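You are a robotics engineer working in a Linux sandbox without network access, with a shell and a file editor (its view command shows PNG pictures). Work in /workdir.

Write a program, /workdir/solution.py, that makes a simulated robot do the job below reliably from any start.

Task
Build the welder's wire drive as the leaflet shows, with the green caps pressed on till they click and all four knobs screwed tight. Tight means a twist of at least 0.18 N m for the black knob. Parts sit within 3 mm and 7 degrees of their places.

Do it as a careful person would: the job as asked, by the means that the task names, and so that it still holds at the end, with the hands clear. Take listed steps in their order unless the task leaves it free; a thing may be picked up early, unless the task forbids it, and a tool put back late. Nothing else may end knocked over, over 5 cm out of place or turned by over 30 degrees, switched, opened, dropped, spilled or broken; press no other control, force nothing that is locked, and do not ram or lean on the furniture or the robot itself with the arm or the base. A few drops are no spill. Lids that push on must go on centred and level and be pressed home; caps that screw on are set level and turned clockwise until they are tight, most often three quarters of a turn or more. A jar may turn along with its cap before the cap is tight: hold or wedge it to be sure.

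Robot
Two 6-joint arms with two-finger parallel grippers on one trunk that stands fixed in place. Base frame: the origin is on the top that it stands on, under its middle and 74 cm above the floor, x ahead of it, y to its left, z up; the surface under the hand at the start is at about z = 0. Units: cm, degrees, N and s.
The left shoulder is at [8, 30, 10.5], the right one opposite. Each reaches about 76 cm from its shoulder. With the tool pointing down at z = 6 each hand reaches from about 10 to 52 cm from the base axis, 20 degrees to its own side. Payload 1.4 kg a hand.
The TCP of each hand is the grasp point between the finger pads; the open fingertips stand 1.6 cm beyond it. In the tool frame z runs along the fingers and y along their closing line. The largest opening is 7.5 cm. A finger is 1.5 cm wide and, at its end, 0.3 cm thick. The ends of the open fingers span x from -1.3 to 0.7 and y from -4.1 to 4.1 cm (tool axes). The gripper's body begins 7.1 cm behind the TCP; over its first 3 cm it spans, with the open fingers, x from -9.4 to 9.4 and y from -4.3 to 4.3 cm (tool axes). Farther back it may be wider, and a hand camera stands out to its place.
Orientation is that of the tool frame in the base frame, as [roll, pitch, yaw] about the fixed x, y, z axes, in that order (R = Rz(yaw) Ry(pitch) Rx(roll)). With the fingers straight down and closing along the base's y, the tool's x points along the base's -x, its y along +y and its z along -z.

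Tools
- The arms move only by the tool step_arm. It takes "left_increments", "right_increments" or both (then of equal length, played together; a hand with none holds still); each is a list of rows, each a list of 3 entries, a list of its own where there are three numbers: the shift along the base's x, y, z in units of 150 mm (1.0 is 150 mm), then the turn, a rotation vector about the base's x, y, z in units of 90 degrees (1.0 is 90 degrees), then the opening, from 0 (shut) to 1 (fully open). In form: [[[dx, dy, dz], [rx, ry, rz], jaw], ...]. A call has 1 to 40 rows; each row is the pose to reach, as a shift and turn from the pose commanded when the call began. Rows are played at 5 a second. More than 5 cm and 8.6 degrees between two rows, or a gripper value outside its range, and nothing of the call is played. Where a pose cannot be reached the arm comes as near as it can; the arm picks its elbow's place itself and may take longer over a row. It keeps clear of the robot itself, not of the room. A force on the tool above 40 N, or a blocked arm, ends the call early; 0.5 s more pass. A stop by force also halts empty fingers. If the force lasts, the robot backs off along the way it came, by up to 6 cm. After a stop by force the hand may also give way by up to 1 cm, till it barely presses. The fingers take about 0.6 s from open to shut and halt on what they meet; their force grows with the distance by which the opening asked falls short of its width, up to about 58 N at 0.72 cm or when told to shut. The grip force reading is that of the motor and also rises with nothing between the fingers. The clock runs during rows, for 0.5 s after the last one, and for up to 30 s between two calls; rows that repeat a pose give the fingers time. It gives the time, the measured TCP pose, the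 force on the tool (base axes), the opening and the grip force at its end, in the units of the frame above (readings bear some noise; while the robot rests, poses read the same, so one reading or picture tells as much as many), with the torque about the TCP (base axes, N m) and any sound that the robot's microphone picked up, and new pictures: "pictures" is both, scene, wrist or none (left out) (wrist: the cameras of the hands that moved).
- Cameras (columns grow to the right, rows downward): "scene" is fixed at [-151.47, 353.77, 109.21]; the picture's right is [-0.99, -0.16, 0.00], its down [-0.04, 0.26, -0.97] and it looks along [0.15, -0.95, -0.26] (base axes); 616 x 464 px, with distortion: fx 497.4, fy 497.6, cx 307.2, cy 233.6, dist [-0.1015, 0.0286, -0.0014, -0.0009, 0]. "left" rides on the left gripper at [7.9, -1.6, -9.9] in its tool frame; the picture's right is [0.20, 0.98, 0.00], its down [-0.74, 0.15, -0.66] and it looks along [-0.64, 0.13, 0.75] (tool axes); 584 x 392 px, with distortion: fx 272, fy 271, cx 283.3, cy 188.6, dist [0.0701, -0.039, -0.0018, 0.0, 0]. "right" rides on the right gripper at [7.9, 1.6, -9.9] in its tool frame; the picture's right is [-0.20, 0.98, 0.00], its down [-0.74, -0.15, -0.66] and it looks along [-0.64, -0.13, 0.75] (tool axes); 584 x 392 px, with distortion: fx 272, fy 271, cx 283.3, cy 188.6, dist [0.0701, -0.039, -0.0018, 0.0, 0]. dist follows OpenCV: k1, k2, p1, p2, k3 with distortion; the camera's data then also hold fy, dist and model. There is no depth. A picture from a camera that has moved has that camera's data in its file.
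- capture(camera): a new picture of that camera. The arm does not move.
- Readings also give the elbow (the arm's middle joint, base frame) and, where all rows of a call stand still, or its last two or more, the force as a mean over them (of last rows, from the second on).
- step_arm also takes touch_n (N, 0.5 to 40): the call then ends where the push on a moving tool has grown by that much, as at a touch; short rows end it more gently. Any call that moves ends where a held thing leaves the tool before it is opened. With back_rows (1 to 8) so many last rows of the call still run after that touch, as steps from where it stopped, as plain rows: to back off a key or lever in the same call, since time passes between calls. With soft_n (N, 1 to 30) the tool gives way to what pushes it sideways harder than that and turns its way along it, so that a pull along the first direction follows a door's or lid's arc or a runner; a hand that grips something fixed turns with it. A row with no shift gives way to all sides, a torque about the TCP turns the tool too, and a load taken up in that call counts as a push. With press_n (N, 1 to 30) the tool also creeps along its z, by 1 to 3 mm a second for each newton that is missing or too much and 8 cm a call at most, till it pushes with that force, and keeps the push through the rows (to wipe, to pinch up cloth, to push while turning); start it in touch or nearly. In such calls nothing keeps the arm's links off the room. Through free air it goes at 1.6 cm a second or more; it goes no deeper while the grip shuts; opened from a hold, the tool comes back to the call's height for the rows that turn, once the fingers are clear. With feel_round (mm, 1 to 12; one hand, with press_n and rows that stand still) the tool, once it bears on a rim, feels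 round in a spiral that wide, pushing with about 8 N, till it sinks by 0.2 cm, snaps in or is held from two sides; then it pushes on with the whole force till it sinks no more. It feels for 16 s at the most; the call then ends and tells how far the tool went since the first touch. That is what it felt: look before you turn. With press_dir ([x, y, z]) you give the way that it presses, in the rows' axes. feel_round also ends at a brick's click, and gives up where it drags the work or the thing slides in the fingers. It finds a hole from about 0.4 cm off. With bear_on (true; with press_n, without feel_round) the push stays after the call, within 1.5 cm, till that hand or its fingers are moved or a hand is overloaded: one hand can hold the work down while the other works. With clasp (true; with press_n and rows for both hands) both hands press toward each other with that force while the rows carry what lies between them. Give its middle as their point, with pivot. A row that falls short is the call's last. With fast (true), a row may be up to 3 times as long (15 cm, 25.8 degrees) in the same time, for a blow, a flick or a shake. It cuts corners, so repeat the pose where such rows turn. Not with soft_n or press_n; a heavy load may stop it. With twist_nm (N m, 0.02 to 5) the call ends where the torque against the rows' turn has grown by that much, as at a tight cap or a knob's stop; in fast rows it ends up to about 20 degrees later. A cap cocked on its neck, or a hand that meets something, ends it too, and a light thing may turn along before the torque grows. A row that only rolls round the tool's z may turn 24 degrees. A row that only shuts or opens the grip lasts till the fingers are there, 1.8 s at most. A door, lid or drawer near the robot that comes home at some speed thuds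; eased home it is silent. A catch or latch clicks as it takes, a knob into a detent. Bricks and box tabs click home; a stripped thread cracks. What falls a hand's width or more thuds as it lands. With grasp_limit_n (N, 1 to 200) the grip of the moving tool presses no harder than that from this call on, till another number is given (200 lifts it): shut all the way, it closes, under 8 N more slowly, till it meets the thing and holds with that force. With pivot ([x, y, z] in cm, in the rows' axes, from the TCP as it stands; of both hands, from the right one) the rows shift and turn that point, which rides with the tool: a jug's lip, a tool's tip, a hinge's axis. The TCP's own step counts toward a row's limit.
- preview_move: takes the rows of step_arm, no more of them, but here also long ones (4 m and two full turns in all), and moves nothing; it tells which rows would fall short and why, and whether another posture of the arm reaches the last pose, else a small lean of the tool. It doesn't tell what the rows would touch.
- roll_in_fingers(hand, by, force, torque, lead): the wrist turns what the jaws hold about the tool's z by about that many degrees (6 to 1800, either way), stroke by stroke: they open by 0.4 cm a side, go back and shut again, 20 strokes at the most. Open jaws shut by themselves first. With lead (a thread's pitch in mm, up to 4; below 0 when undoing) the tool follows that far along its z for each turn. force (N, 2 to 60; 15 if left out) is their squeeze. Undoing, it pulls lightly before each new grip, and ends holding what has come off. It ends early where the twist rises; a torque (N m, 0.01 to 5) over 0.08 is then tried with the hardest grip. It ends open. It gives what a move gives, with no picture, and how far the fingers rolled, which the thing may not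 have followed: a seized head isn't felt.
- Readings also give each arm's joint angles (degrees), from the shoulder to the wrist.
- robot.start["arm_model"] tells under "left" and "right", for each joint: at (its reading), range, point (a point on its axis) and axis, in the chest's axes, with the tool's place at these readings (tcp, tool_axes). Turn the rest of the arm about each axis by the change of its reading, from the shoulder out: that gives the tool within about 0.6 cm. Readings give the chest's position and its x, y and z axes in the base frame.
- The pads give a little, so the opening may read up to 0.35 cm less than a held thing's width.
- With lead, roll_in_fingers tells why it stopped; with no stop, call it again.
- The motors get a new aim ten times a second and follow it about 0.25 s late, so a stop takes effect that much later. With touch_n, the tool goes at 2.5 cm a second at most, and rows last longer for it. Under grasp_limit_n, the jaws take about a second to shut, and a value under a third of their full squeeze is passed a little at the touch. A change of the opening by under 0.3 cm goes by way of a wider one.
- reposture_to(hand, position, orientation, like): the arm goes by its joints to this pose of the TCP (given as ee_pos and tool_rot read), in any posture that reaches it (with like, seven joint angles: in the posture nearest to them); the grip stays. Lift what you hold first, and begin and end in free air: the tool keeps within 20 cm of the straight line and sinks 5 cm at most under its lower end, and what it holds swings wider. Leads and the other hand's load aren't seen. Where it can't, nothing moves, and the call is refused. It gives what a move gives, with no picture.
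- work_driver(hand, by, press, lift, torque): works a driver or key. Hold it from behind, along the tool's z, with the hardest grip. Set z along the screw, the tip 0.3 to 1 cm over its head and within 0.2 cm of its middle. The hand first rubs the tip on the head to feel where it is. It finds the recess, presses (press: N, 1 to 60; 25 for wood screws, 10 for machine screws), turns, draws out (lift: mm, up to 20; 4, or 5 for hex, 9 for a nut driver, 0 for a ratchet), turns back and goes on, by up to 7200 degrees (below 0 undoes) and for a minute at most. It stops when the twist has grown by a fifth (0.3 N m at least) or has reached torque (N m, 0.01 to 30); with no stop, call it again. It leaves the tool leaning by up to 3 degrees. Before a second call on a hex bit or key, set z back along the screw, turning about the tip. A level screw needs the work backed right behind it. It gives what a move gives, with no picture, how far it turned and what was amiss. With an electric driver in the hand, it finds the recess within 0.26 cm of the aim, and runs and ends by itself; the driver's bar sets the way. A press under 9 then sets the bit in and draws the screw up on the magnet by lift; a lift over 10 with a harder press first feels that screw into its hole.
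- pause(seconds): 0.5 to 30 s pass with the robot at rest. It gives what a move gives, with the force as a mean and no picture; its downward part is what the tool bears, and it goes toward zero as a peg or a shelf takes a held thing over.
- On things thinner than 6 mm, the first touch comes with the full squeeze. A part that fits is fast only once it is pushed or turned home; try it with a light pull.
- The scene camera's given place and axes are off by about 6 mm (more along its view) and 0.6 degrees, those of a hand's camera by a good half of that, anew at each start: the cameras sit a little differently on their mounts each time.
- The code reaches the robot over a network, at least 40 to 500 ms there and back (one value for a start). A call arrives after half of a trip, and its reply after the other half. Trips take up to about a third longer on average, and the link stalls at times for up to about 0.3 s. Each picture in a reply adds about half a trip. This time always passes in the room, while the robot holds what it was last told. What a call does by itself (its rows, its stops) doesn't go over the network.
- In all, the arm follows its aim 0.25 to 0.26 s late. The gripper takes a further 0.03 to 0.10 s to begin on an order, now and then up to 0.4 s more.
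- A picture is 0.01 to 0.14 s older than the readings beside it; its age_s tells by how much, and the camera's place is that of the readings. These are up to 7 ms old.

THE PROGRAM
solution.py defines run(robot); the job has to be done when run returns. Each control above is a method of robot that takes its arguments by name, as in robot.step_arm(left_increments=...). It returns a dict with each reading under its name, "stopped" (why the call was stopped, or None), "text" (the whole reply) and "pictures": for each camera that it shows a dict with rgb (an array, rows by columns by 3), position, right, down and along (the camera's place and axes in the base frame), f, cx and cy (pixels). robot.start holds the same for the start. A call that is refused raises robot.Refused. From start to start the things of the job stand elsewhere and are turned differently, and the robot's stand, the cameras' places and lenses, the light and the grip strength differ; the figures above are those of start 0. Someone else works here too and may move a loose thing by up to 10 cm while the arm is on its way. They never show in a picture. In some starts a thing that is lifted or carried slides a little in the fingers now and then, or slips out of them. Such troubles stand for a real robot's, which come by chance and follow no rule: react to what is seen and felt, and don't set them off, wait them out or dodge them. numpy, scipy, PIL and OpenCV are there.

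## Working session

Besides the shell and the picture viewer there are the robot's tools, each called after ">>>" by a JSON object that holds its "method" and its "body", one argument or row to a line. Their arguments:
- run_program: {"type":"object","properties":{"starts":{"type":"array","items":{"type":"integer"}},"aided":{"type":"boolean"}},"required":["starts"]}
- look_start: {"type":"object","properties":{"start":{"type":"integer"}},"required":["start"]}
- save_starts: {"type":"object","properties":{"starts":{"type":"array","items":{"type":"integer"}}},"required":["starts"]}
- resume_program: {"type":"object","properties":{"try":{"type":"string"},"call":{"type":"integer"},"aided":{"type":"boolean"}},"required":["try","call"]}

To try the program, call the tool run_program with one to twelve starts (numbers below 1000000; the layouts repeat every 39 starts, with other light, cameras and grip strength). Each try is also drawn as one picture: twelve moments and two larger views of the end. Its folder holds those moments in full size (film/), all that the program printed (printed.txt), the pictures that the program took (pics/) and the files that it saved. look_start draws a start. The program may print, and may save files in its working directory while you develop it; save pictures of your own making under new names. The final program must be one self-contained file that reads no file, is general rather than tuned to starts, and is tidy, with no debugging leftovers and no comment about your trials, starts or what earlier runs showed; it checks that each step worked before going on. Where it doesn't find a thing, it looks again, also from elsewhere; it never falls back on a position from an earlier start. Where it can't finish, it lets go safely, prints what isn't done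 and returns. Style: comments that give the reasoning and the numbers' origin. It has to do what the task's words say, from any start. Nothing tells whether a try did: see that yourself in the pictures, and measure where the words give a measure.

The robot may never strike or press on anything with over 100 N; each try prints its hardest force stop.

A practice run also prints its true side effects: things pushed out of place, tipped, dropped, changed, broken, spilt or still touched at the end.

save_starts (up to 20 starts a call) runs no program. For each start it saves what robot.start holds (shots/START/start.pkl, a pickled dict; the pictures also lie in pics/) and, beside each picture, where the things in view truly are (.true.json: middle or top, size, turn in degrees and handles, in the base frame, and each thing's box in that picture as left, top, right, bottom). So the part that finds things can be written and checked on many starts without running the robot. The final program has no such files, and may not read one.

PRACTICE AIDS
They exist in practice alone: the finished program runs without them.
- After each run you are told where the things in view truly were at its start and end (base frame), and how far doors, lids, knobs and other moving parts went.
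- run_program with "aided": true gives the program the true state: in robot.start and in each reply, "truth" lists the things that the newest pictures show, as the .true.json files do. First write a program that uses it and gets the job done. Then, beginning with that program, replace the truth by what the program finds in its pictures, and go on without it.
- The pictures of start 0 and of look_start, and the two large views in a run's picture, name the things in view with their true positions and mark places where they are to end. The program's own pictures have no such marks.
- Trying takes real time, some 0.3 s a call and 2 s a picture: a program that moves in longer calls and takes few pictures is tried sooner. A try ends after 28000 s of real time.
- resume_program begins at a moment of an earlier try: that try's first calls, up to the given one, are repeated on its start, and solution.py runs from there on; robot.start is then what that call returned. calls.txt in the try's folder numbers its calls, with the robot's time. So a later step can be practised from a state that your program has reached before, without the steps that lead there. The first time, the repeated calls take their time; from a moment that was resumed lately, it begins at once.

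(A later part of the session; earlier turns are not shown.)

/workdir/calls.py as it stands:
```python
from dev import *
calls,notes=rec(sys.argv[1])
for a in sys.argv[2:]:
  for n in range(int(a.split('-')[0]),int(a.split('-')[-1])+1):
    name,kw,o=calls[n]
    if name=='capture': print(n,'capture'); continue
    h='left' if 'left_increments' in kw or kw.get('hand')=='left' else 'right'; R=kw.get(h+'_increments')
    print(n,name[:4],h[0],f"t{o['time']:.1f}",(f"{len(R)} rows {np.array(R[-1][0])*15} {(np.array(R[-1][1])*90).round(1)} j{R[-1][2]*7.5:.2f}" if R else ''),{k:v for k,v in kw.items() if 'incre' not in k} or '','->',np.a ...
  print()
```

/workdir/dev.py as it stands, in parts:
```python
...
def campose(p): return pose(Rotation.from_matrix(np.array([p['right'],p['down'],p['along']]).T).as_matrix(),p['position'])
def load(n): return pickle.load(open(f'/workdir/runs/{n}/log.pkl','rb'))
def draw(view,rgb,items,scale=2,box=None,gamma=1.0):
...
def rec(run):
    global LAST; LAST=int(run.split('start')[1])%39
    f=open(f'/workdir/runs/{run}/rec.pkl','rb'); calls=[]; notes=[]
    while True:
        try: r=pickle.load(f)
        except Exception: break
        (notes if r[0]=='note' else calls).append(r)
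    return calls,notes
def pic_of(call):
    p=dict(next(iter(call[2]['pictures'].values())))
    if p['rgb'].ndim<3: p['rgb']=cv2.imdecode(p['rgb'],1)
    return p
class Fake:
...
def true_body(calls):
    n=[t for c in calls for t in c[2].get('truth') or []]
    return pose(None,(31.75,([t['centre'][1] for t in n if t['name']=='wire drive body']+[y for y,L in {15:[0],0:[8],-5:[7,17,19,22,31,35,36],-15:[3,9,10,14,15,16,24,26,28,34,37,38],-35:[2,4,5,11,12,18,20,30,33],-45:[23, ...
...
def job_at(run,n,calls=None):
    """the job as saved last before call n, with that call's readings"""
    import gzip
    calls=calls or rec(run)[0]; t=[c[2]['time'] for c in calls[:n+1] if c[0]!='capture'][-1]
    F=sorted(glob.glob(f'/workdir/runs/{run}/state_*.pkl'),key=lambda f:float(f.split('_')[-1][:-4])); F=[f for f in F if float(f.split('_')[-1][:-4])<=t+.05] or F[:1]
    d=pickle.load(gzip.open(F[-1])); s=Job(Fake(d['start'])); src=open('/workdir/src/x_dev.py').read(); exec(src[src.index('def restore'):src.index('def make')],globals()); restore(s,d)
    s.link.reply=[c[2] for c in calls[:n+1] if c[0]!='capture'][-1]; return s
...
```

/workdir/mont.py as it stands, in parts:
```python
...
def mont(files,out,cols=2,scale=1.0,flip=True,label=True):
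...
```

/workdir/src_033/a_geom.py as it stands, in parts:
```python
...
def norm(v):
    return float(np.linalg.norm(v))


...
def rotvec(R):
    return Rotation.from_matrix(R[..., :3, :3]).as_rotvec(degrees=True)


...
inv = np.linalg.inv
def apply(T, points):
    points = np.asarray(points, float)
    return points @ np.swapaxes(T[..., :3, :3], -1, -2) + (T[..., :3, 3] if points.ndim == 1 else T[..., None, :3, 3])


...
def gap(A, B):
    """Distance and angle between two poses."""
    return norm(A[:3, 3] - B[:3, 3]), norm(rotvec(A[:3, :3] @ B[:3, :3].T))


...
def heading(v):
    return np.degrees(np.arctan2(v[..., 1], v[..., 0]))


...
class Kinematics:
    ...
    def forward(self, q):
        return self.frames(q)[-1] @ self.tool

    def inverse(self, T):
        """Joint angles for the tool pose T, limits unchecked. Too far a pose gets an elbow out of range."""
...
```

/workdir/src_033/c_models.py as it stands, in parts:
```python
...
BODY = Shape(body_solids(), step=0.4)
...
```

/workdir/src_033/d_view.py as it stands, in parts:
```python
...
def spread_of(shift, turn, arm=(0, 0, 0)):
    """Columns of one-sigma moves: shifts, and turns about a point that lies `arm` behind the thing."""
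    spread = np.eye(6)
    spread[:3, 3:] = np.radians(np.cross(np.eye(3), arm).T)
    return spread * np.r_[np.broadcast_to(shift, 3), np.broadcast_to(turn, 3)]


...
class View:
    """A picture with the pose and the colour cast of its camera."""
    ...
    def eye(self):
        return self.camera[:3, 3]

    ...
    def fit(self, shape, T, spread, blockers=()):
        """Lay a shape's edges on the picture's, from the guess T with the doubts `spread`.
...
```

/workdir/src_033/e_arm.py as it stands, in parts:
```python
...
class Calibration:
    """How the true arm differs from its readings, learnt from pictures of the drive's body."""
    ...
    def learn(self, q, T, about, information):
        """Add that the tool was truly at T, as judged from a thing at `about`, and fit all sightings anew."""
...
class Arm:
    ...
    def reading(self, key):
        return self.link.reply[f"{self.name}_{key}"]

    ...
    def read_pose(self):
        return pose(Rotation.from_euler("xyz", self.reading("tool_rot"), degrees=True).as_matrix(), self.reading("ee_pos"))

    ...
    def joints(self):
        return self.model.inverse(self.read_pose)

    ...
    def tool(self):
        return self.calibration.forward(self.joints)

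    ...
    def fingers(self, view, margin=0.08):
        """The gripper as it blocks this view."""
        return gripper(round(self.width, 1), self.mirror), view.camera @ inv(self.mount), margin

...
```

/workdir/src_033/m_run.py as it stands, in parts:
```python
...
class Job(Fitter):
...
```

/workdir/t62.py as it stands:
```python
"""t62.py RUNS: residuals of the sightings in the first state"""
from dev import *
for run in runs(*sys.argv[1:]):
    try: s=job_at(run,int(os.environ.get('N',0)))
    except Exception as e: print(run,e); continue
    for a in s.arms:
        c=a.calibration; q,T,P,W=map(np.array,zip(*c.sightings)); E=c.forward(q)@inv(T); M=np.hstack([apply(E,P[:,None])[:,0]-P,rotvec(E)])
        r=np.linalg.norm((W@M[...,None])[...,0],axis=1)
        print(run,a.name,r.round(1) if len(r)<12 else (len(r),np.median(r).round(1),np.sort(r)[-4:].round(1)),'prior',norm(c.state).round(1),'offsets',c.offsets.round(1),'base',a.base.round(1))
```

View /workdir/pics/m.png

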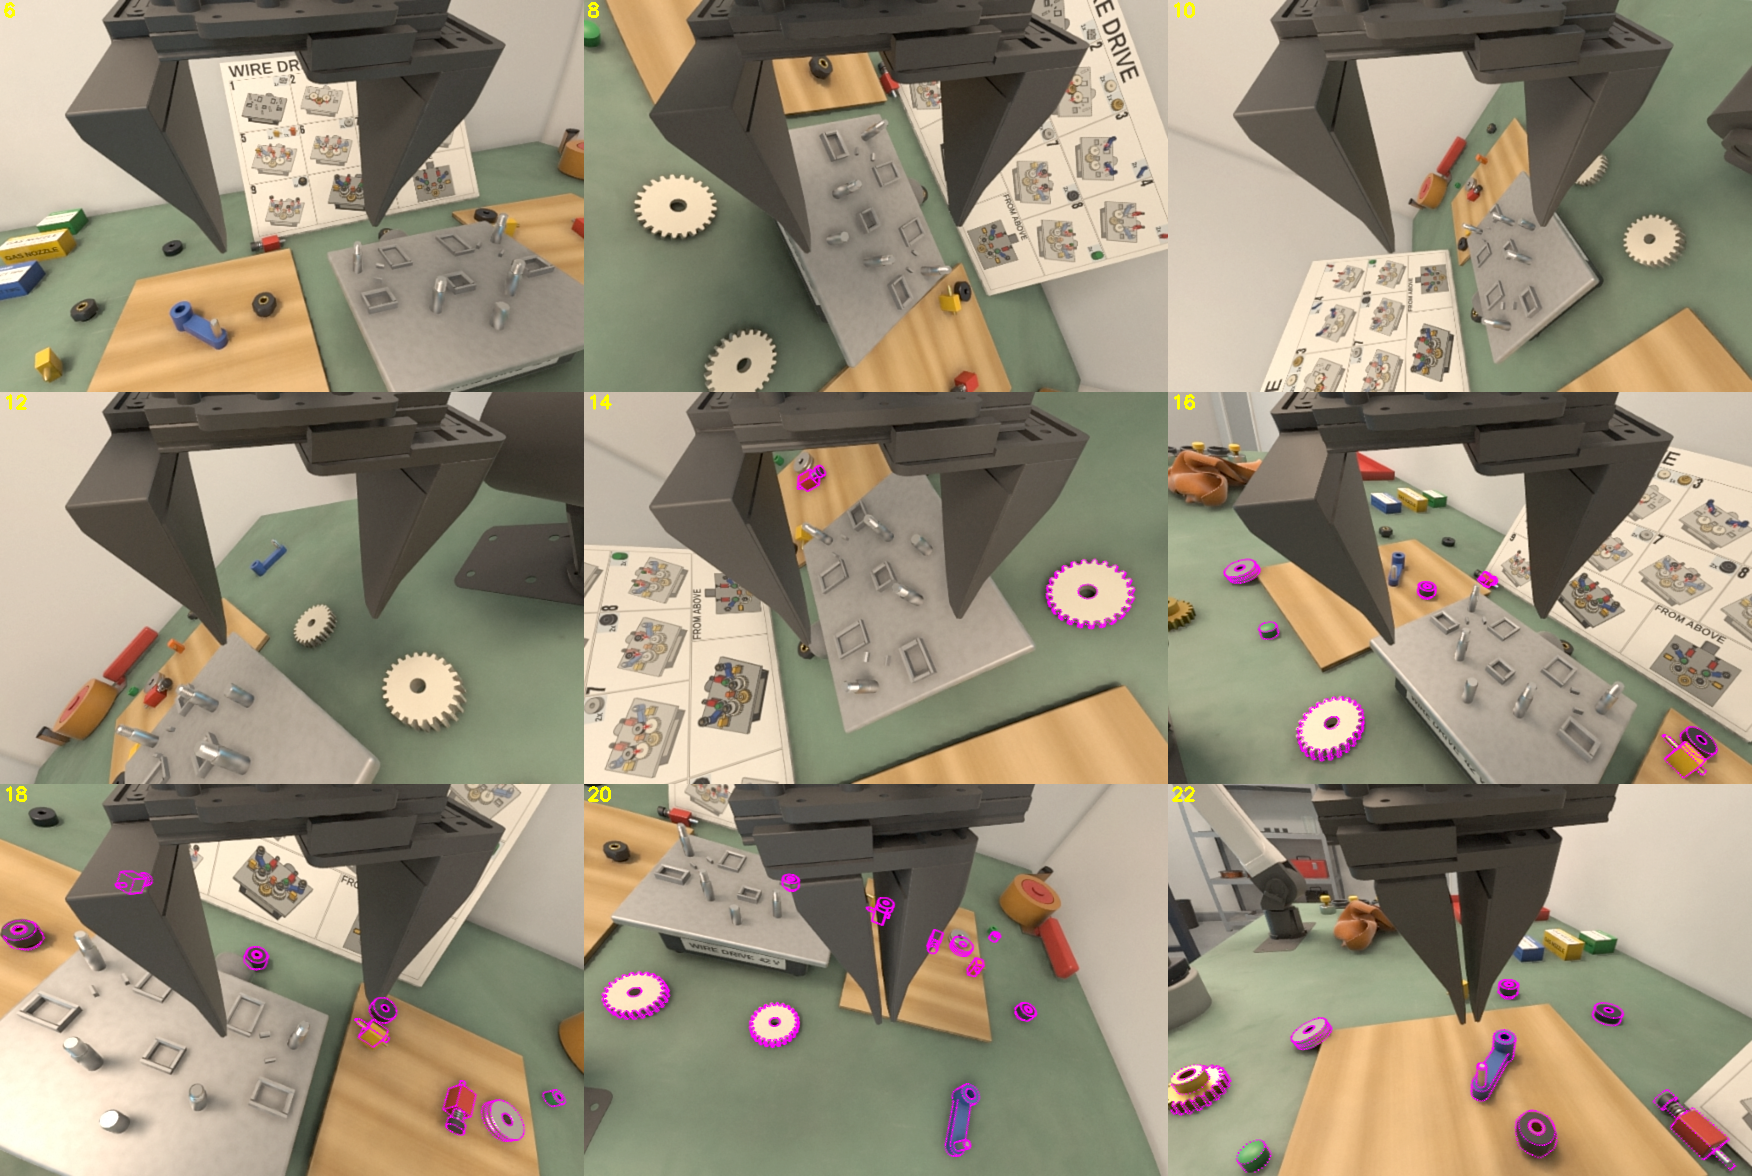

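```bash
cd /workdir && sed -i 's/norm(c.state).round(1)/round(norm(c.state),1)/' t62.py && python t62.py 032_start29 '033*'; N=5000 python t62.py '033*' | cut -c1-90;  python - <<'E'
from dev import *
run='033_start29'; calls,_=rec(run); s=job_at(run,0,calls); a=s.arms[0]; ims=[]
for q,T,_,_ in a.calibration.sightings:
    for n in range(5,20):
        if calls[n][0]=='capture':
            s.link.reply=calls[n-1][2]
            if abs(a.joints-q).max()<.1:
                p=pic_of(calls[n]); v=View(p,T@a.mount); ims.append(draw(v,p['rgb'],[(BODY,s.bench.body,[a.fingers(v)],(0,255,0))],1)); print(n,v.fit(BODY,s.bench.body,spread_of(.01,.01),[a.fingers(v)]).support)
mont(ims,'pics/m.png',3,1,False)
E
```

```text
032_start29 right [1.4 1.6 2.  2.9 1.8 2.1] prior 2.9 offsets [ 0.  -0.9 -0.2 -3.5 -1.6  0.6] base [  2.7 -30.6  -0.3]
033_start29 right [10.2  8.8 42.8 27.1 10.9 13. ] prior 14.7 offsets [ 0.2  1.2 -0.  -6.5 -2.4  2.2] base [  4.8 -31.9   1. ]
033_start30 right [ 5.9  8.7 33.7  4.3  6.5 20.8] prior 7.9 offsets [ 0.3 -2.  -2.2 -7.2  1.5 -0.2] base [ -0.3 -28.5  -0.7]
033_start32 right [1.6 1.1 1.1 1.1 1.5 0.8] prior 3.1 offsets [-1.6 -0.1  0.2  1.4 -0.9 -5.4] base [  7.1 -27.7  -0.1]
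033_start33 right [1.5 1.8 1.1 1.1 2.3 2.3] prior 3.5 offsets [-0.6  0.1  0.2  0.9  3.3 -3.3] base [  6.5 -26.9  -0.3]
033_start34 right [1.4 1.5 2.2 2.2 1.1 1.6] prior 2.8 offsets [ 0.3 -0.6  1.   3.2  0.9  1.1] base [  9.2 -29.5  -0.1]
033_start34 left [1.3 1.4 1.3 0.9 1.4 1.7] prior 2.5 offsets [-0.8 -0.   0.7 -1.4 -3.1 -0. ] base [ 5.6 30.6 -0. ]
033_start35 right [1.5 1.1 1.5 1.5 1.4 1.3] prior 2.6 offsets [ 0.7 -0.   0.1 -2.3 -0.3  2.8] base [  5.2 -32.6   0.1]
033_start35 left [1.4 2.6 1.1 1.7 2.4 1.4] prior 2.5 offsets [-1.   0.3  0.   1.1 -1.  -1.3] base [ 3.  27.7 -0.2]
033_start36 right [2.3 1.2 2.6 2.1 1.3 2.5] prior 3.8 offsets [-0.8  0.6 -0.1  4.5 -1.7 -2.3] base [ 10.2 -26.6  -0.2]
033_start36 left [2.  0.8 0.9 1.8 1.9 1.7] prior 3.7 offsets [ 0.6  0.6 -0.1  2.1 -1.  -0.3] base [11.7 33.8 -0.3]
033_start37 right [2.  1.3 2.1 1.5 1.5 1.9] prior 2.5 offsets [-0.5 -0.1  0.2 -2.3 -1.3 -1.1] base [  3.9 -30.5  -0. ]
033_start37 left [1.4 1.  0.8 1.2 1.5 2.1] prior 2.2 offsets [-0.1 -0.9  0.4 -2.3 -2.4  1.2] base [ 4.5 29.8 -0.2]
033_start38 right [0.9 0.5 1.5 1.5 2.2 1.6] prior 2.1 offsets [-0.2 -0.7  0.4  0.9 -1.2 -0.3] base [  6.6 -30.6  -0.1]
033_start38 left [1.  1.8 1.8 1.  2.1 1.3] prior 2.4 offsets [ 0.1  0.1  0.5 -0.   0.4  0.4] base [ 6.5 29.5 -0.1]
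033_start39 right [2.4 2.2 1.3 1.5 1.4 1.6] prior 2.2 offsets [ 0.4 -0.7 -0.3 -0.8 -0.2  1.6] base [  5.9 -31.8   0. ]
033_start39 left [1.7 3.8 2.2 2.9 2.4 2.5] prior 2.6 offsets [-0.2 -0.8 -0.2  0.5  3.3  1.3] base [ 4.8 28.4 -0.3]
033_start43 right [0.8 1.5 1.2 1.3 2.2 0.9] prior 2.5 offsets [ 0.4 -0.1 -0.3  2.2 -0.8  1.6] base [  7.7 -31.3  -0.3]
033_start80 right [1.6 3.3 2.6 0.5 2.  1.9] prior 3.4 offsets [ 0.5  0.1  0.3  1.  -2.4  2.3] base [  7.8 -32.2  -0.2]
033_start29 right (52, np.float64(4.6), array([10.3, 13.1, 28.9, 51.5])) prior 10.0 offset
033_start30 right (30, np.float64(4.8), array([ 8.9, 10.5, 19. , 36.3])) prior 8.3 offsets
033_start32 right (73, np.float64(1.8), array([3. , 3.1, 3.4, 3.7])) prior 4.0 offsets [-1
033_start33 right (78, np.float64(1.8), array([3.4, 3.6, 4. , 5.1])) prior 3.8 offsets [-0
033_start34 right (81, np.float64(2.0), array([ 4.9,  5.4,  8.4, 11.1])) prior 3.7 offsets
033_start34 left [1.3 1.4 1.3 0.9 1.4 1.7] prior 2.5 offsets [-0.8 -0.   0.7 -1.4 -3.1 -0.
033_start35 right (44, np.float64(2.0), array([3.5, 3.5, 3.7, 3.8])) prior 2.5 offsets [ 0
033_start35 left (31, np.float64(2.0), array([2.5, 2.9, 2.9, 3.4])) prior 3.1 offsets [-0.
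033_start36 right (39, np.float64(2.4), array([3.4, 3.4, 3.5, 3.5])) prior 4.4 offsets [-0
033_start36 left (36, np.float64(1.8), array([3. , 3. , 3.2, 5.2])) prior 4.5 offsets [ 0.
033_start37 right (69, np.float64(2.0), array([3.4, 4.2, 4.3, 4.8])) prior 2.7 offsets [-0
033_start37 left [1.4 1.  0.8 1.2 1.5 2.1] prior 2.2 offsets [-0.1 -0.9  0.4 -2.3 -2.4  1.
033_start38 right (78, np.float64(2.0), array([4.8, 5.2, 5.6, 5.6])) prior 2.2 offsets [-0
033_start38 left [1.  1.8 1.8 1.  2.1 1.3] prior 2.4 offsets [ 0.1  0.1  0.5 -0.   0.4  0.
033_start39 right [2.4 2.2 1.3 1.5 1.4 1.6] prior 2.2 offsets [ 0.4 -0.7 -0.3 -0.8 -0.2  1
033_start39 left (77, np.float64(1.9), array([3.5, 3.6, 3.6, 5.7])) prior 3.6 offsets [-0.
033_start43 right (74, np.float64(2.0), array([6.8, 7. , 7.2, 7.3])) prior 3.1 offsets [ 0
033_start80 right (77, np.float64(1.9), array([3.8, 4. , 5. , 6.8])) prior 4.0 offsets [ 0
6 0.5036477158747461
8 0.5342845002183818
10 0.564615184554496
14 0.5467002911044382
16 0.5537776799912222
18 0.5753249507173551
```

View /workdir/pics/m.png

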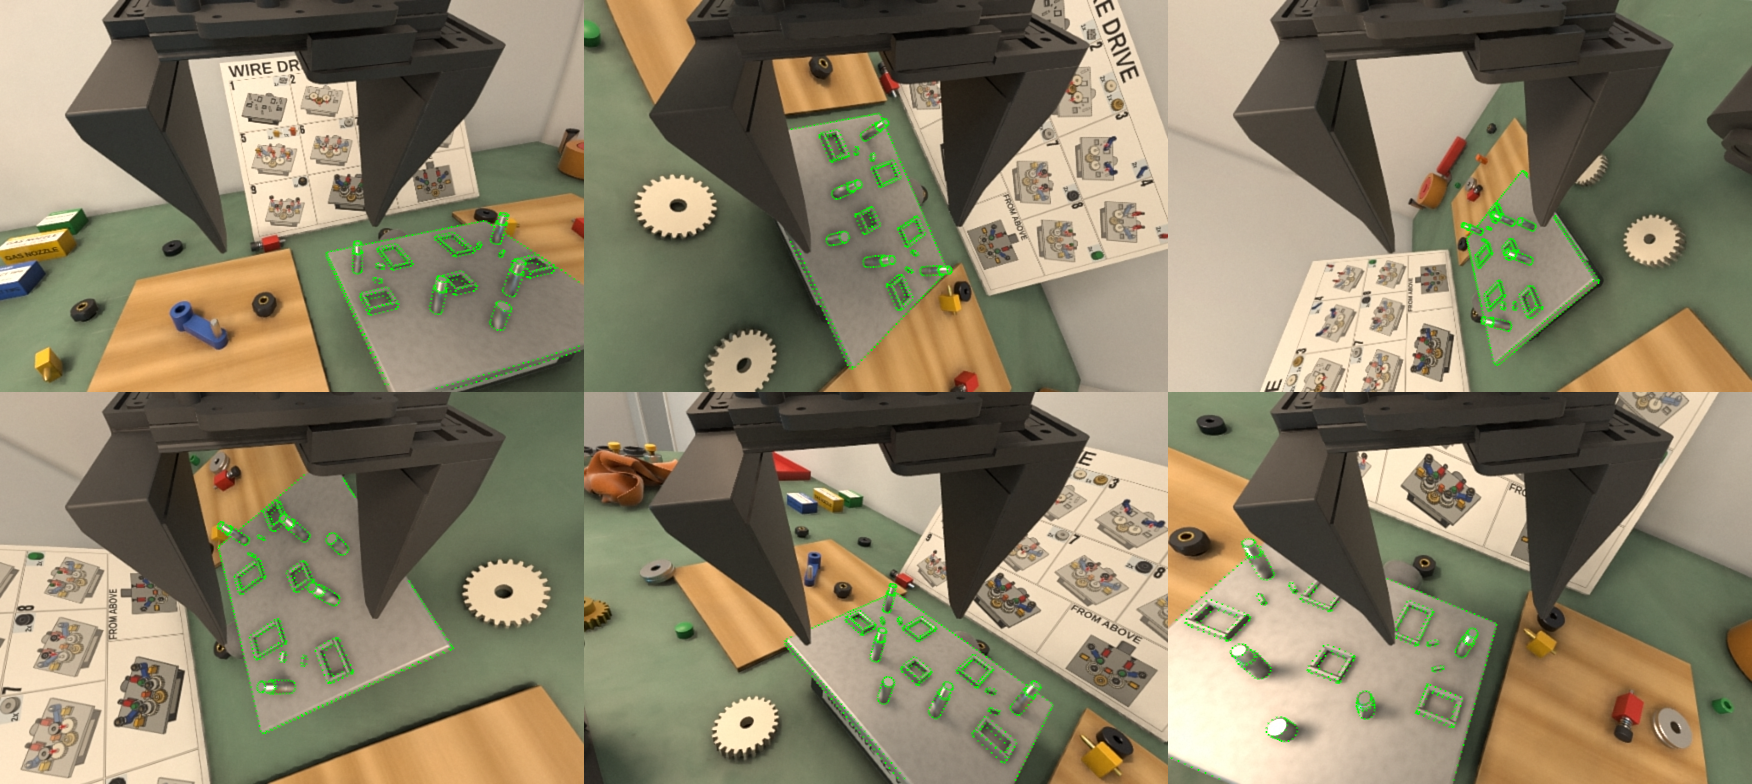

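```bash
cd /workdir && python - <<'E'
from dev import *
for run in '033_start29','033_start30':
    calls,_=rec(run); s=Job(Fake(calls[0][2])); a=s.bench.arms[0]; m0=inv(a.read_pose)@campose(calls[0][2]['pictures']['right'])
    for n in range(5,20):
        if calls[n][0]=='capture':
            s.link.reply=calls[n-1][2]; p=pic_of(calls[n])
            print(run,n,a.joints.round(),np.array(gap(a.read_pose@m0,campose(p))),p.get('age_s'),a.reading('wrist_force'),a.reading('torque'),len(calls[n-1][1].get('right_increments',[])),a.reading('ee_pos'),calls[n-1][2]['stopped'])
    print(list(calls[10][2]))
E
python calls.py 033_start29 9-9 | cut -c1-300
```

```text
033_start29 6 [  0. -17. 101.  81.  90.  -0.] [0.03 0.15] 0.122 [-1.6, 0.4, -2.5] [-0.01, -0.04, 0.04] 11 [26.13, -30.05, 20.12] None
033_start29 8 [  2. -29. 130.  63. 133. -68.] [0.08 0.16] 0.116 [-0.1, 0.6, 0.1] [0.02, 0.0, 0.04] 15 [24.02, -43.6, 18.08] None
033_start29 10 [-62. -64. 127.  83.  60.  39.] [0.26 0.46] 0.105 [1.6, 1.3, -4.0] [-0.11, 0.05, -0.09] 38 [18.29, -30.18, 19.86] None
033_start29 12 [ -2. -56. 143.  64. 116. 111.] [0.28 0.64] 0.107 [-0.3, -2.6, 1.0] [0.07, 0.12, 0.08] 10 [23.09, -34.32, 12.15] None
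033_start29 14 [-46. -19. 126.  58.  58.  52.] [0.1  0.17] 0.097 [-0.2, 0.0, 0.7] [0.06, -0.03, 0.05] 12 [29.1, -36.84, 14.26] None
033_start29 16 [-38. -17. 106.  83.  79. -96.] [0.07 0.13] 0.115 [1.0, -0.8, 1.0] [0.08, 0.0, 0.05] 24 [23.2, -44.82, 17.87] None
033_start29 18 [-23.  23.  73.  85. 107. -54.] [0.06 0.14] 0.119 [-1.5, 0.5, -0.1] [0.04, 0.01, 0.02] 9 [34.14, -51.32, 16.16] None
['stopped', 'text', 'taken', 'truth', 'pictures']
033_start30 6 [ -0. -17. 100.  81.  90.  -0.] [0.04 0.08] 0.017 [0.0, 0.6, 1.7] [-0.02, 0.0, -0.05] 12 [26.14, -30.02, 20.18] None
033_start30 8 [ 26. -38. 117.  76. 104. 104.] [0.13 0.16] 0.043 [-0.3, -1.1, 0.8] [0.01, 0.03, 0.04] 15 [23.67, -21.24, 19.84] None
033_start30 10 [-22. -45. 128.  69.  72.  64.] [0.1  0.24] 0.018 [0.7, 1.8, 1.6] [-0.03, 0.01, -0.07] 6 [23.75, -27.66, 17.74] None
033_start30 12 [  8. -42. 129.  73.  94. -61.] [0.07 0.12] 0.025 [-1.1, 1.4, -2.5] [-0.04, -0.01, -0.04] 30 [21.25, -32.91, 14.53] None
033_start30 14 [-25. -24. 120.  65.  89. -16.] [0.06 0.08] 0.023 [-0.5, 0.6, -0.4] [0.02, 0.02, 0.01] 14 [23.58, -39.16, 13.86] None
033_start30 16 [-24. -14. 110.  83.  64.  68.] [0.09 0.07] 0.024 [-1.1, 1.0, 0.0] [-0.04, -0.02, -0.02] 16 [28.2, -27.88, 18.82] None
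033_start30 18 [ 38.   6.  94.  73.  96. -39.] [0.08 0.05] 0.037 [-0.7, -1.8, -0.5] [0.03, 0.04, -0.01] 26 [31.85, -15.65, 14.43] None
['stopped', 'text', 'taken', 'truth', 'pictures']
9 step r t24.7 38 rows [-5.59 13.89  2.32] [  85.6  -79.2 -125.2] j7.50  -> [ 18.29 -30.18  19.86] [136.3  10.4  84.7] w 7.49 0.1 F [1.6, 1.3, -4.0] [-0.11, 0.05, -0.09] 
```

```bash
cd /workdir && python - <<'E'
from dev import *
for run in '033_start29','033_start30':
    s=job_at(run,0); a=s.arms[0]; S=a.calibration.sightings
    for out in [2],[2,5]:
        c=Calibration(a.model); c.sightings=[x for i,x in enumerate(S) if i not in out][:-1]
        last=[x for i,x in enumerate(S) if i not in out][-1]; c.learn(last[0],last[1],last[2],np.eye(6)*1e4)
        print(run,out,c.offsets,c.sag)
        for q,T,P,W in S:
            E=c.forward(q)@inv(T); M=np.r_[apply(E,P)-P,rotvec(E)]
            print('   ',q.round(),'dq',c.inverse(T)-q,'load',c.load(q).round(1),round(norm(W@M),1),M)
E
```

```text
033_start29 [2] [ 0.05  0.25 -0.39 -4.1  -1.24  0.65] [ 0.   -0.01 -0.01  0.11  0.7   0.  ]
    [  0. -17. 101.  81.  90.  -0.] dq [-0.01  0.06 -0.03  0.03  0.13 -0.06] load [ 0.   3.   5.5  0.7 -0.   0. ] 1.3 [ 0.01  0.08 -0.02  0.14 -0.06 -0.  ]
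    [  2. -29. 130.  63. 133. -68.] dq [ 0.04  0.08  0.07 -0.14  0.13  0.  ] load [ 0.   1.7  5.8  0.7 -0.3  0. ] 1.0 [-0.03  0.03  0.02  0.13 -0.    0.01]
    [-62. -64. 127.  83.  60.  39.] dq [ 35.66  -2.41   1.98 -15.21  22.14  32.21] load [ 0.  -2.6  4.9  1.1  0.2 -0. ] 80.4 [-4.92 -1.39 -3.18 -2.59  7.63  0.75]
    [-46. -19. 126.  58.  58.  52.] dq [ 0.02 -0.06  0.09 -0.09 -0.04  0.04] load [ 0.   3.   5.7  0.7  0.3 -0. ] 0.5 [-0.01 -0.02  0.   -0.01  0.07  0.  ]
    [-38. -17. 106.  83.  79. -96.] dq [ 0.2   0.12 -0.31  0.24  0.31  0.23] load [0.  3.  5.5 0.6 0.1 0. ] 2.0 [ 0.05  0.05 -0.05  0.14 -0.23  0.09]
    [-23.  23.  73.  85. 107. -54.] dq [-0.05 -0.27  0.39 -0.29 -0.32 -0.05] load [ 0.   8.6  5.3  0.3 -0.2  0. ] 2.5 [-0.02 -0.1   0.03 -0.23  0.26 -0.02]
033_start29 [2, 5] [ 0.08 -0.01 -0.09 -3.99 -1.22  0.8 ] [ 0.   -0.03  0.01 -0.27  0.44  0.  ]
    [  0. -17. 101.  81.  90.  -0.] dq [ 0.09 -0.04  0.09 -0.07  0.12  0.03] load [ 0.   3.   5.5  0.7 -0.   0. ] 0.7 [-0.02  0.02 -0.    0.1   0.03 -0.02]
    [  2. -29. 130.  63. 133. -68.] dq [-0.02 -0.02  0.04 -0.1  -0.09 -0.1 ] load [ 0.   1.7  5.8  0.7 -0.3  0. ] 0.8 [-0.03 -0.03  0.02 -0.06  0.02 -0.08]
    [-62. -64. 127.  83.  60.  39.] dq [ 36.    -2.52   1.78 -14.75  22.46  32.47] load [ 0.  -2.6  4.9  1.1  0.2 -0. ] 79.9 [-4.8  -1.49 -3.19 -2.7   7.62  0.83]
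    [-46. -19. 126.  58.  58.  52.] dq [-0.04 -0.05  0.12 -0.12 -0.1   0.03] load [ 0.   3.   5.7  0.7  0.3 -0. ] 0.7 [-0.01 -0.01  0.02 -0.05  0.09  0.03]
    [-38. -17. 106.  83.  79. -96.] dq [-0.06  0.01 -0.11  0.13  0.02 -0.01] load [0.  3.  5.5 0.6 0.1 0. ] 1.0 [ 0.04  0.03 -0.03  0.   -0.04  0.05]
    [-23.  23.  73.  85. 107. -54.] dq [-0.2  -0.36  0.94 -0.82 -0.57 -0.25] load [ 0.   8.6  5.3  0.3 -0.2  0. ] 5.4 [-0.03 -0.08  0.23 -0.43  0.38 -0.08]
033_start30 [2] [ 0.09 -1.31 -0.31 -8.    1.47 -0.51] [ 0.    0.04  0.02 -0.3   0.41  0.  ]
    [ -0. -17. 100.  81.  90.  -0.] dq [ 0.45  0.08  0.06 -0.09  0.5   0.5 ] load [ 0.   3.   5.5  0.7  0.  -0. ] 2.1 [-0.01 -0.    0.03  0.24 -0.04  0.21]
    [ 26. -38. 117.  76. 104. 104.] dq [-0.26 -0.01  0.08 -0.15 -0.22 -0.2 ] load [ 0.   0.3  5.6  1.  -0.1 -0. ] 0.9 [-0.04 -0.01  0.04 -0.08 -0.01 -0.02]
    [-22. -45. 128.  69.  72.  64.] dq [ 7.89  0.38 -0.3   0.37  0.61  5.84] load [ 0.  -0.2  5.8  1.   0.1 -0. ] 53.2 [-0.29 -3.86  0.45 -3.48 -1.01 -3.04]
    [  8. -42. 129.  73.  94. -61.] dq [-0.37 -0.05 -0.1   0.06 -0.34 -0.27] load [ 0.   0.1  5.7  0.8 -0.1  0. ] 1.3 [-0.    0.   -0.05 -0.17  0.04 -0.02]
    [-25. -24. 120.  65.  89. -16.] dq [-0.03  0.13 -0.08  0.1  -0.1  -0.1 ] load [ 0.   2.3  5.8  0.8 -0.   0. ] 1.3 [ 0.03 -0.04  0.03 -0.1  -0.12 -0.11]
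    [-24. -14. 110.  83.  64.  68.] dq [-0.09 -0.13  0.01  0.07  0.04 -0.16] load [ 0.   3.4  5.4  0.3  0.2 -0. ] 1.4 [ 0.04  0.05 -0.05  0.11  0.08 -0.04]
033_start30 [2, 5] [ 0.11 -1.21 -0.59 -7.63  1.46 -0.44] [ 0.    0.07  0.01 -0.34  0.11  0.  ]
    [ -0. -17. 100.  81.  90.  -0.] dq [ 0.38 -0.    0.07 -0.12  0.45  0.4 ] load [ 0.   3.   5.5  0.7  0.  -0. ] 1.8 [-0.03  0.02 -0.    0.24  0.06  0.17]
    [ 26. -38. 117.  76. 104. 104.] dq [-0.23 -0.2   0.27 -0.26 -0.19 -0.22] load [ 0.   0.3  5.6  1.  -0.1 -0. ] 1.0 [-0.05  0.    0.06 -0.09  0.1  -0.05]
    [-22. -45. 128.  69.  72.  64.] dq [ 7.61  0.21 -0.13  0.31  0.52  5.58] load [ 0.  -0.2  5.8  1.   0.1 -0. ] 51.9 [-0.26 -3.76  0.47 -3.36 -0.91 -3.02]
    [  8. -42. 129.  73.  94. -61.] dq [-0.19 -0.03 -0.09  0.09 -0.21 -0.13] load [ 0.   0.1  5.7  0.8 -0.1  0. ] 0.9 [ 0.02 -0.02 -0.03 -0.12 -0.   -0.03]
    [-25. -24. 120.  65.  89. -16.] dq [-0.12 -0.   -0.03  0.11 -0.12 -0.22] load [ 0.   2.3  5.8  0.8 -0.   0. ] 1.2 [ 0.06 -0.01  0.01 -0.04 -0.07 -0.14]
    [-24. -14. 110.  83.  64.  68.] dq [-0.3  -0.4   0.25 -0.07  0.1  -0.36] load [ 0.   3.4  5.4  0.3  0.2 -0. ] 3.2 [ 0.07  0.16 -0.05  0.3   0.28 -0.01]
```

```bash
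cd /workdir && sed -n '/^class Kinematics/,$p' src/a_geom.py; python - <<'E'
from dev import *
for run in '033_start29','033_start30':
    calls,_=rec(run); s=Job(Fake(calls[0][2])); a=s.bench.arms[0]
    print(a.model.points.round(2).tolist(),a.model.tool[:3,3])
    for n in range(7,14,2):
        s.link.reply=calls[n][2]; print(n,a.joints.round(1),a.reading('joint angles'),np.array(gap(a.model.forward(a.joints),a.read_pose)))
E
```

```text
class Kinematics:
    """One arm: a turntable, three parallel pitch joints, a side swing and a roll."""

    USED = [0, 1, 3, 4, 5, 6]  # the third of the seven listed joints is a dummy

    def __init__(self, model, chest):
        self.at = np.array(model["at"])[self.USED]
        self.range = np.array(model["range"])[self.USED]
        self.points = apply(chest, np.array(model["point"])[self.USED])
        self.axes = unit(np.array(model["axis"])[self.USED] @ chest[:3, :3].T)
        self.tool = chest @ pose(Rotation.from_matrix(np.array(model["tool_axes"]).T).as_matrix(), model["tcp"])
        self.twists = np.zeros((6, 4, 4))
        self.twists[:, :3, :3] = np.cross(np.eye(3), self.axes[:, None])
        self.twists[:, :3, 3] = np.cross(self.points, self.axes)
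        self.base = self.points[0] * [1, 1, 0]
        self.out = np.cross(self.axes[1], Z)
        # The swing and roll axes cross in the wrist point. The fingers stand beside the roll axis.
        wrist = self.points[5] + self.axes[5] * ((self.points[4] - self.points[5]) @ self.axes[5])
        self.wrist = apply(inv(self.tool), wrist)
        # The links as complex numbers in the arm's upright plane.
        flat = [complex((p - self.base) @ self.out, p[2]) for p in (*self.points[1:4], wrist)]
        self.shoulder, self.links = flat[0], np.diff(flat)
        z = self.tool[:3, 2]
        self.slope, self.hinge = (np.arctan2(v[2], v @ self.out) for v in (z, self.axes[4]))
        self.side = np.degrees(np.arcsin(z @ self.axes[1]))
        self.senses = np.sign([self.axes[0, 2], -1, -1, -1, np.cross(self.axes[4], z) @ self.axes[1], self.axes[5] @ z])

    def frames(self, q):
        """The motion of each link from the model's posture to the joint angles q."""
        change = np.radians(np.moveaxis(q - self.at, -1, 0))[..., None, None]
        steps = (np.eye(4) + np.sin(a) * twist + (1 - np.cos(a)) * (twist @ twist) for a, twist in zip(change, self.twists))
        return list(itertools.accumulate(steps, np.matmul))

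    def forward(self, q):
        return self.frames(q)[-1] @ self.tool

    def inverse(self, T):
        """Joint angles for the tool pose T, limits unchecked. Too far a pose gets an elbow out of range."""
        z = T[..., :3, 2]
        wrist = apply(T, self.wrist) - self.base
        out = unit(wrist * [1, 1, 0])
        pitch = np.arctan2(z[..., 2], np.sum(z * out, -1)) - self.slope
        upper, fore, last = self.links
        aim = np.sum(wrist * out, -1) + 1j * wrist[..., 2] - last * np.exp(1j * pitch) - self.shoulder
        bend = (abs(upper) ** 2 + abs(aim) ** 2 - abs(fore) ** 2) / (2 * abs(upper) * abs(aim))
        elbow = abs(upper) * np.exp(1j * (np.angle(aim) + np.arccos(np.clip(bend, -1, 1))))
        lifts = np.degrees([0 * pitch, np.angle(elbow / upper), np.angle((aim - elbow) / fore), pitch])
        side = np.degrees(np.arcsin(np.clip(np.cross(out, z)[..., 2], -1, 1)))
        hinge = out * np.cos(self.hinge + pitch)[..., None] + Z * np.sin(self.hinge + pitch)[..., None]
        roll = heading(self.axes[4] @ self.tool[:3, :3]) - heading(np.sum(hinge[..., None] * T[..., :3, :3], -2))
        changes = np.stack([heading(out) - heading(self.out), *np.diff(lifts, axis=0), side - self.side, roll], -1)
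        q = self.at + wrap(changes) * self.senses
        q[..., 2] = np.where(abs(bend) > 0.995, 270, q[..., 2])
        return q

    def margin(self, q):
        """Degrees left to the nearest joint limit."""
        return np.minimum(q - self.range[:, 0], self.range[:, 1] - q).min(-1)
[[5.98, -30.01, 6.42], [7.98, -29.99, 10.51], [19.81, -29.91, 34.11], [44.92, -29.73, 36.47], [48.63, -29.7, 28.94], [44.56, -29.71, 25.54]] [ 39.73 -29.64  12.6 ]
7 [  2.4 -28.9 130.3  62.7 133.  -68.3] [2.4, -28.9, 0.0, 130.3, 62.8, 133.0, -68.3] [0. 0.]
9 [-61.8 -64.2 126.9  82.8  59.7  38.9] [-62.4, -64.1, 0.0, 126.8, 83.1, 59.4, 38.4] [0. 0.]
11 [ -2.4 -55.6 142.8  64.3 116.1 110.5] [-2.4, -55.6, 0.0, 142.7, 64.3, 116.0, 110.4] [0. 0.]
13 [-45.8 -18.9 126.2  57.9  57.7  52. ] [-45.9, -18.9, 0.0, 126.2, 58.0, 57.7, 52.0] [0. 0.]
[[6.02, -30.0, 6.41], [7.07, -31.7, 10.5], [7.15, -31.84, 36.9], [20.35, -53.34, 36.38], [22.46, -56.79, 29.03], [20.39, -53.47, 25.45]] [ 15.99 -53.64  12.35]
7 [ 26.2 -38.4 117.5  76.3 104.2 103.6] [26.3, -38.4, 0.0, 117.5, 76.2, 104.3, 103.6] [0. 0.]
9 [-22.1 -45.1 128.1  68.9  72.2  63.8] [-22.1, -45.0, 0.0, 128.1, 68.9, 72.2, 63.9] [0. 0.]
11 [  8.5 -42.  128.8  73.1  94.4 -61.2] [8.5, -42.0, 0.0, 128.8, 73.0, 94.4, -61.2] [0. 0.]
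13 [-24.6 -24.5 120.4  65.4  89.2 -16.3] [-24.6, -24.4, 0.0, 120.3, 65.4, 89.2, -16.3] [0. 0.]
```

```bash
cd /workdir && python - <<'E'
from dev import *
ims=[]
for run in '033_start29','033_start30':
    calls,_=rec(run); s=job_at(run,0,calls); a=s.arms[0]; S=a.calibration.sightings
    c=Calibration(a.model); c.sightings=[S[0],S[1],S[3],S[4]]; c.learn(*S[5][:3],np.eye(6)*1e4)
    p=pic_of(calls[10]); print({k:v for k,v in p.items() if k!='rgb'},calls[10][2]['text'],calls[10][2]['taken'],calls[9][2]['time'],calls[7][2]['time']); print({k:v for k,v in pic_of(calls[8]).items() if k in ('f','cx','cy')})
    for T in c.forward(S[2][0]),S[2][1]:
        v=View(p,T@a.mount); ims.append(draw(v,p['rgb'],[(BODY,s.bench.body,[a.fingers(v)],(0,255,0))],1))
mont(ims,'pics/m.png',2,1,False)
E
```

```text
{'position': array([ 13.57, -20.57,  26.72]), 'right': array([ 0.7 , -0.14,  0.7 ]), 'down': array([-0.63, -0.6 ,  0.5 ]), 'along': array([ 0.35, -0.79, -0.51]), 'f': 272.0, 'cx': 283.3, 'cy': 188.6, 'fy': 271.0, 'dist': array([ 0.07, -0.04, -0.  ,  0.  ,  0.  ]), 'model': 'radial', 'age_s': 0.105} taken  24.7 15.3
{'f': 272.0, 'cx': 283.3, 'cy': 188.6}
{'position': array([ 18.6 , -20.76,  27.27]), 'right': array([ 0.85, -0.08,  0.52]), 'down': array([-0.36, -0.82,  0.45]), 'along': array([ 0.39, -0.56, -0.73]), 'f': 272.0, 'cx': 283.3, 'cy': 188.6, 'fy': 271.0, 'dist': array([ 0.07, -0.04, -0.  ,  0.  ,  0.  ]), 'model': 'radial', 'age_s': 0.018} taken  20.5 15.8
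{'f': 272.0, 'cx': 283.3, 'cy': 188.6}
```

View /workdir/pics/m.png

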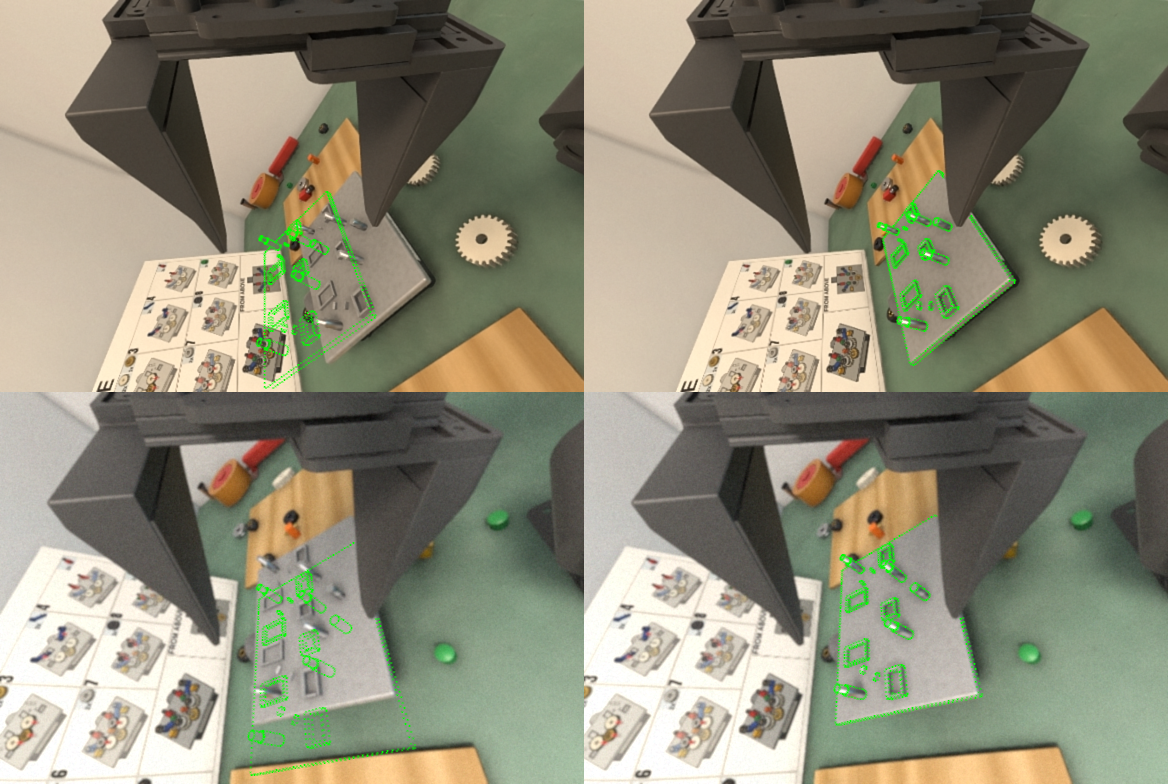

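```bash
cd /workdir && python - <<'E'
from dev import *
for run in '033_start29','032_start29','033_start30':
    calls,_=rec(run); s=job_at(run,0,calls); a=s.arms[0]; S=a.calibration.sightings; TB=true_body(calls); print(run,TB[:3,3],s.bench.body[:3,3],heading(s.bench.body[:3,0]))
    for q,T,P,W in S:
        U=TB@inv(s.bench.body)@T; R=a.model.forward(q); print(q.round(),a.model.inverse(U)-q,(U-R)[:3,3],rotvec(U@inv(R)),P)
E
```

```text
033_start29 [ 31.75 -45.     6.2 ] [ 30.5  -44.99   6.2 ] 1.1685670216181
[  0. -17. 101.  81.  90.  -0.] [-0.05 -4.33  2.5  -3.16 -0.63  1.42] [-0.06  0.27  0.38] [ 1.04 -4.99 -1.21] [ 30.49 -44.99   7.61]
[  2. -29. 130.  63. 133. -68.] [ 0.24 -4.51  1.73 -1.17 -0.86  2.04] [-0.73  0.22  0.1 ] [ 1.51 -5.26 -0.93] [ 30.49 -44.99   7.61]
[-62. -64. 127.  83.  60.  39.] [ -9.57  -1.05  -1.85  -2.2  -12.58   0.01] [ 1.87 -0.15  3.4 ] [ -0.67 -11.22  -1.96] [ 30.49 -44.99   7.61]
[-46. -19. 126.  58.  58.  52.] [-4.57 -3.25  1.61 -1.21 -2.47 -3.17] [-0.77 -1.03  0.7 ] [-2.34 -4.29 -1.34] [ 30.49 -44.99   7.61]
[-38. -17. 106.  83.  79. -96.] [-4.14 -3.36  1.59 -2.26 -2.02 -2.42] [-0.54 -0.88  0.61] [-1.74 -4.48 -1.46] [ 30.49 -44.99   7.61]
[-23.  23.  73.  85. 107. -54.] [-2.02 -5.23  6.38 -6.64 -1.98 -0.4 ] [-0.57 -0.52 -0.12] [-0.43 -5.7  -1.56] [ 30.49 -44.99   7.61]
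032_start29 [ 31.75 -45.     6.2 ] [ 30.57 -45.04   6.2 ] 1.204009093781616
[  0. -17. 100.  81.  90.  -0.] [-0.09 -4.26  2.45 -3.07 -0.7   1.45] [-0.08  0.28  0.38] [ 1.11 -4.87 -1.25] [ 30.56 -45.04   7.61]
[  2. -29. 130.  63. 133. -68.] [ 0.48 -4.4   1.68 -1.08 -0.72  2.22] [-0.7   0.28  0.12] [ 1.43 -5.25 -0.86] [ 30.56 -45.04   7.61]
[-43. -43. 128.  63.  73.  63.] [-6.08 -4.56  0.89 -0.94 -3.93 -3.88] [-0.76 -0.62  1.19] [-3.39 -4.89 -0.82] [ 30.56 -45.04   7.61]
[-36.  11.  84.  75.  86. -59.] [-2.81 -4.03  4.1  -4.78 -2.26 -1.03] [-0.52 -0.91  0.42] [-1.3  -5.03 -1.32] [ 30.56 -45.04   7.61]
[  5. -39. 124.  64. 112. 108.] [ 1.19 -4.64  1.07 -0.78  0.23  2.36] [-0.51  0.3   1.27] [ 1.51 -5.1  -0.78] [ 30.56 -45.04   7.61]
[-37. -16. 106.  83.  77. -91.] [-3.68 -3.37  1.62 -2.25 -1.72 -2.3 ] [-0.45 -0.82  0.57] [-1.81 -4.36 -1.2 ] [ 30.56 -45.04   7.61]
033_start30 [ 31.75 -35.     6.2 ] [ 28.51 -33.97   6.2 ] 0.3762893961462199
[ -0. -17. 100.  81.  90.  -0.] [-0.16 -7.33  3.99 -5.5   0.94 -0.2 ] [ 0.   -0.35  0.79] [-0.99 -8.83 -0.3 ] [ 28.5  -33.97   7.61]
[ 26. -38. 117.  76. 104. 104.] [ 7.15 -6.45  0.62 -1.8   4.42  6.39] [-0.64  0.77  2.31] [ 3.85 -8.65 -0.37] [ 28.5  -33.97   7.61]
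[-22. -45. 128.  69.  72.  64.] [ 0.55 -6.82  0.16 -0.   -2.66 -0.51] [-0.94  1.23  1.79] [-0.66 -7.09  2.35] [ 28.5  -33.97   7.61]
[  8. -42. 129.  73.  94. -61.] [ 2.66 -8.39  1.1  -1.67  1.82  2.37] [-0.31  0.19  1.52] [ 0.9  -9.15 -0.25] [ 28.5  -33.97   7.61]
[-25. -24. 120.  65.  89. -16.] [-5.11 -7.19  3.25 -4.47 -1.36 -4.89] [-0.52 -1.69  0.98] [-4.47 -7.29 -0.07] [ 28.5  -33.97   7.61]
[-24. -14. 110.  83.  64.  68.] [-4.84 -6.64  4.16 -3.92  0.4  -5.74] [-1.04 -1.55 -0.05] [-4.68 -7.63  0.28] [ 28.5  -33.97   7.61]
```

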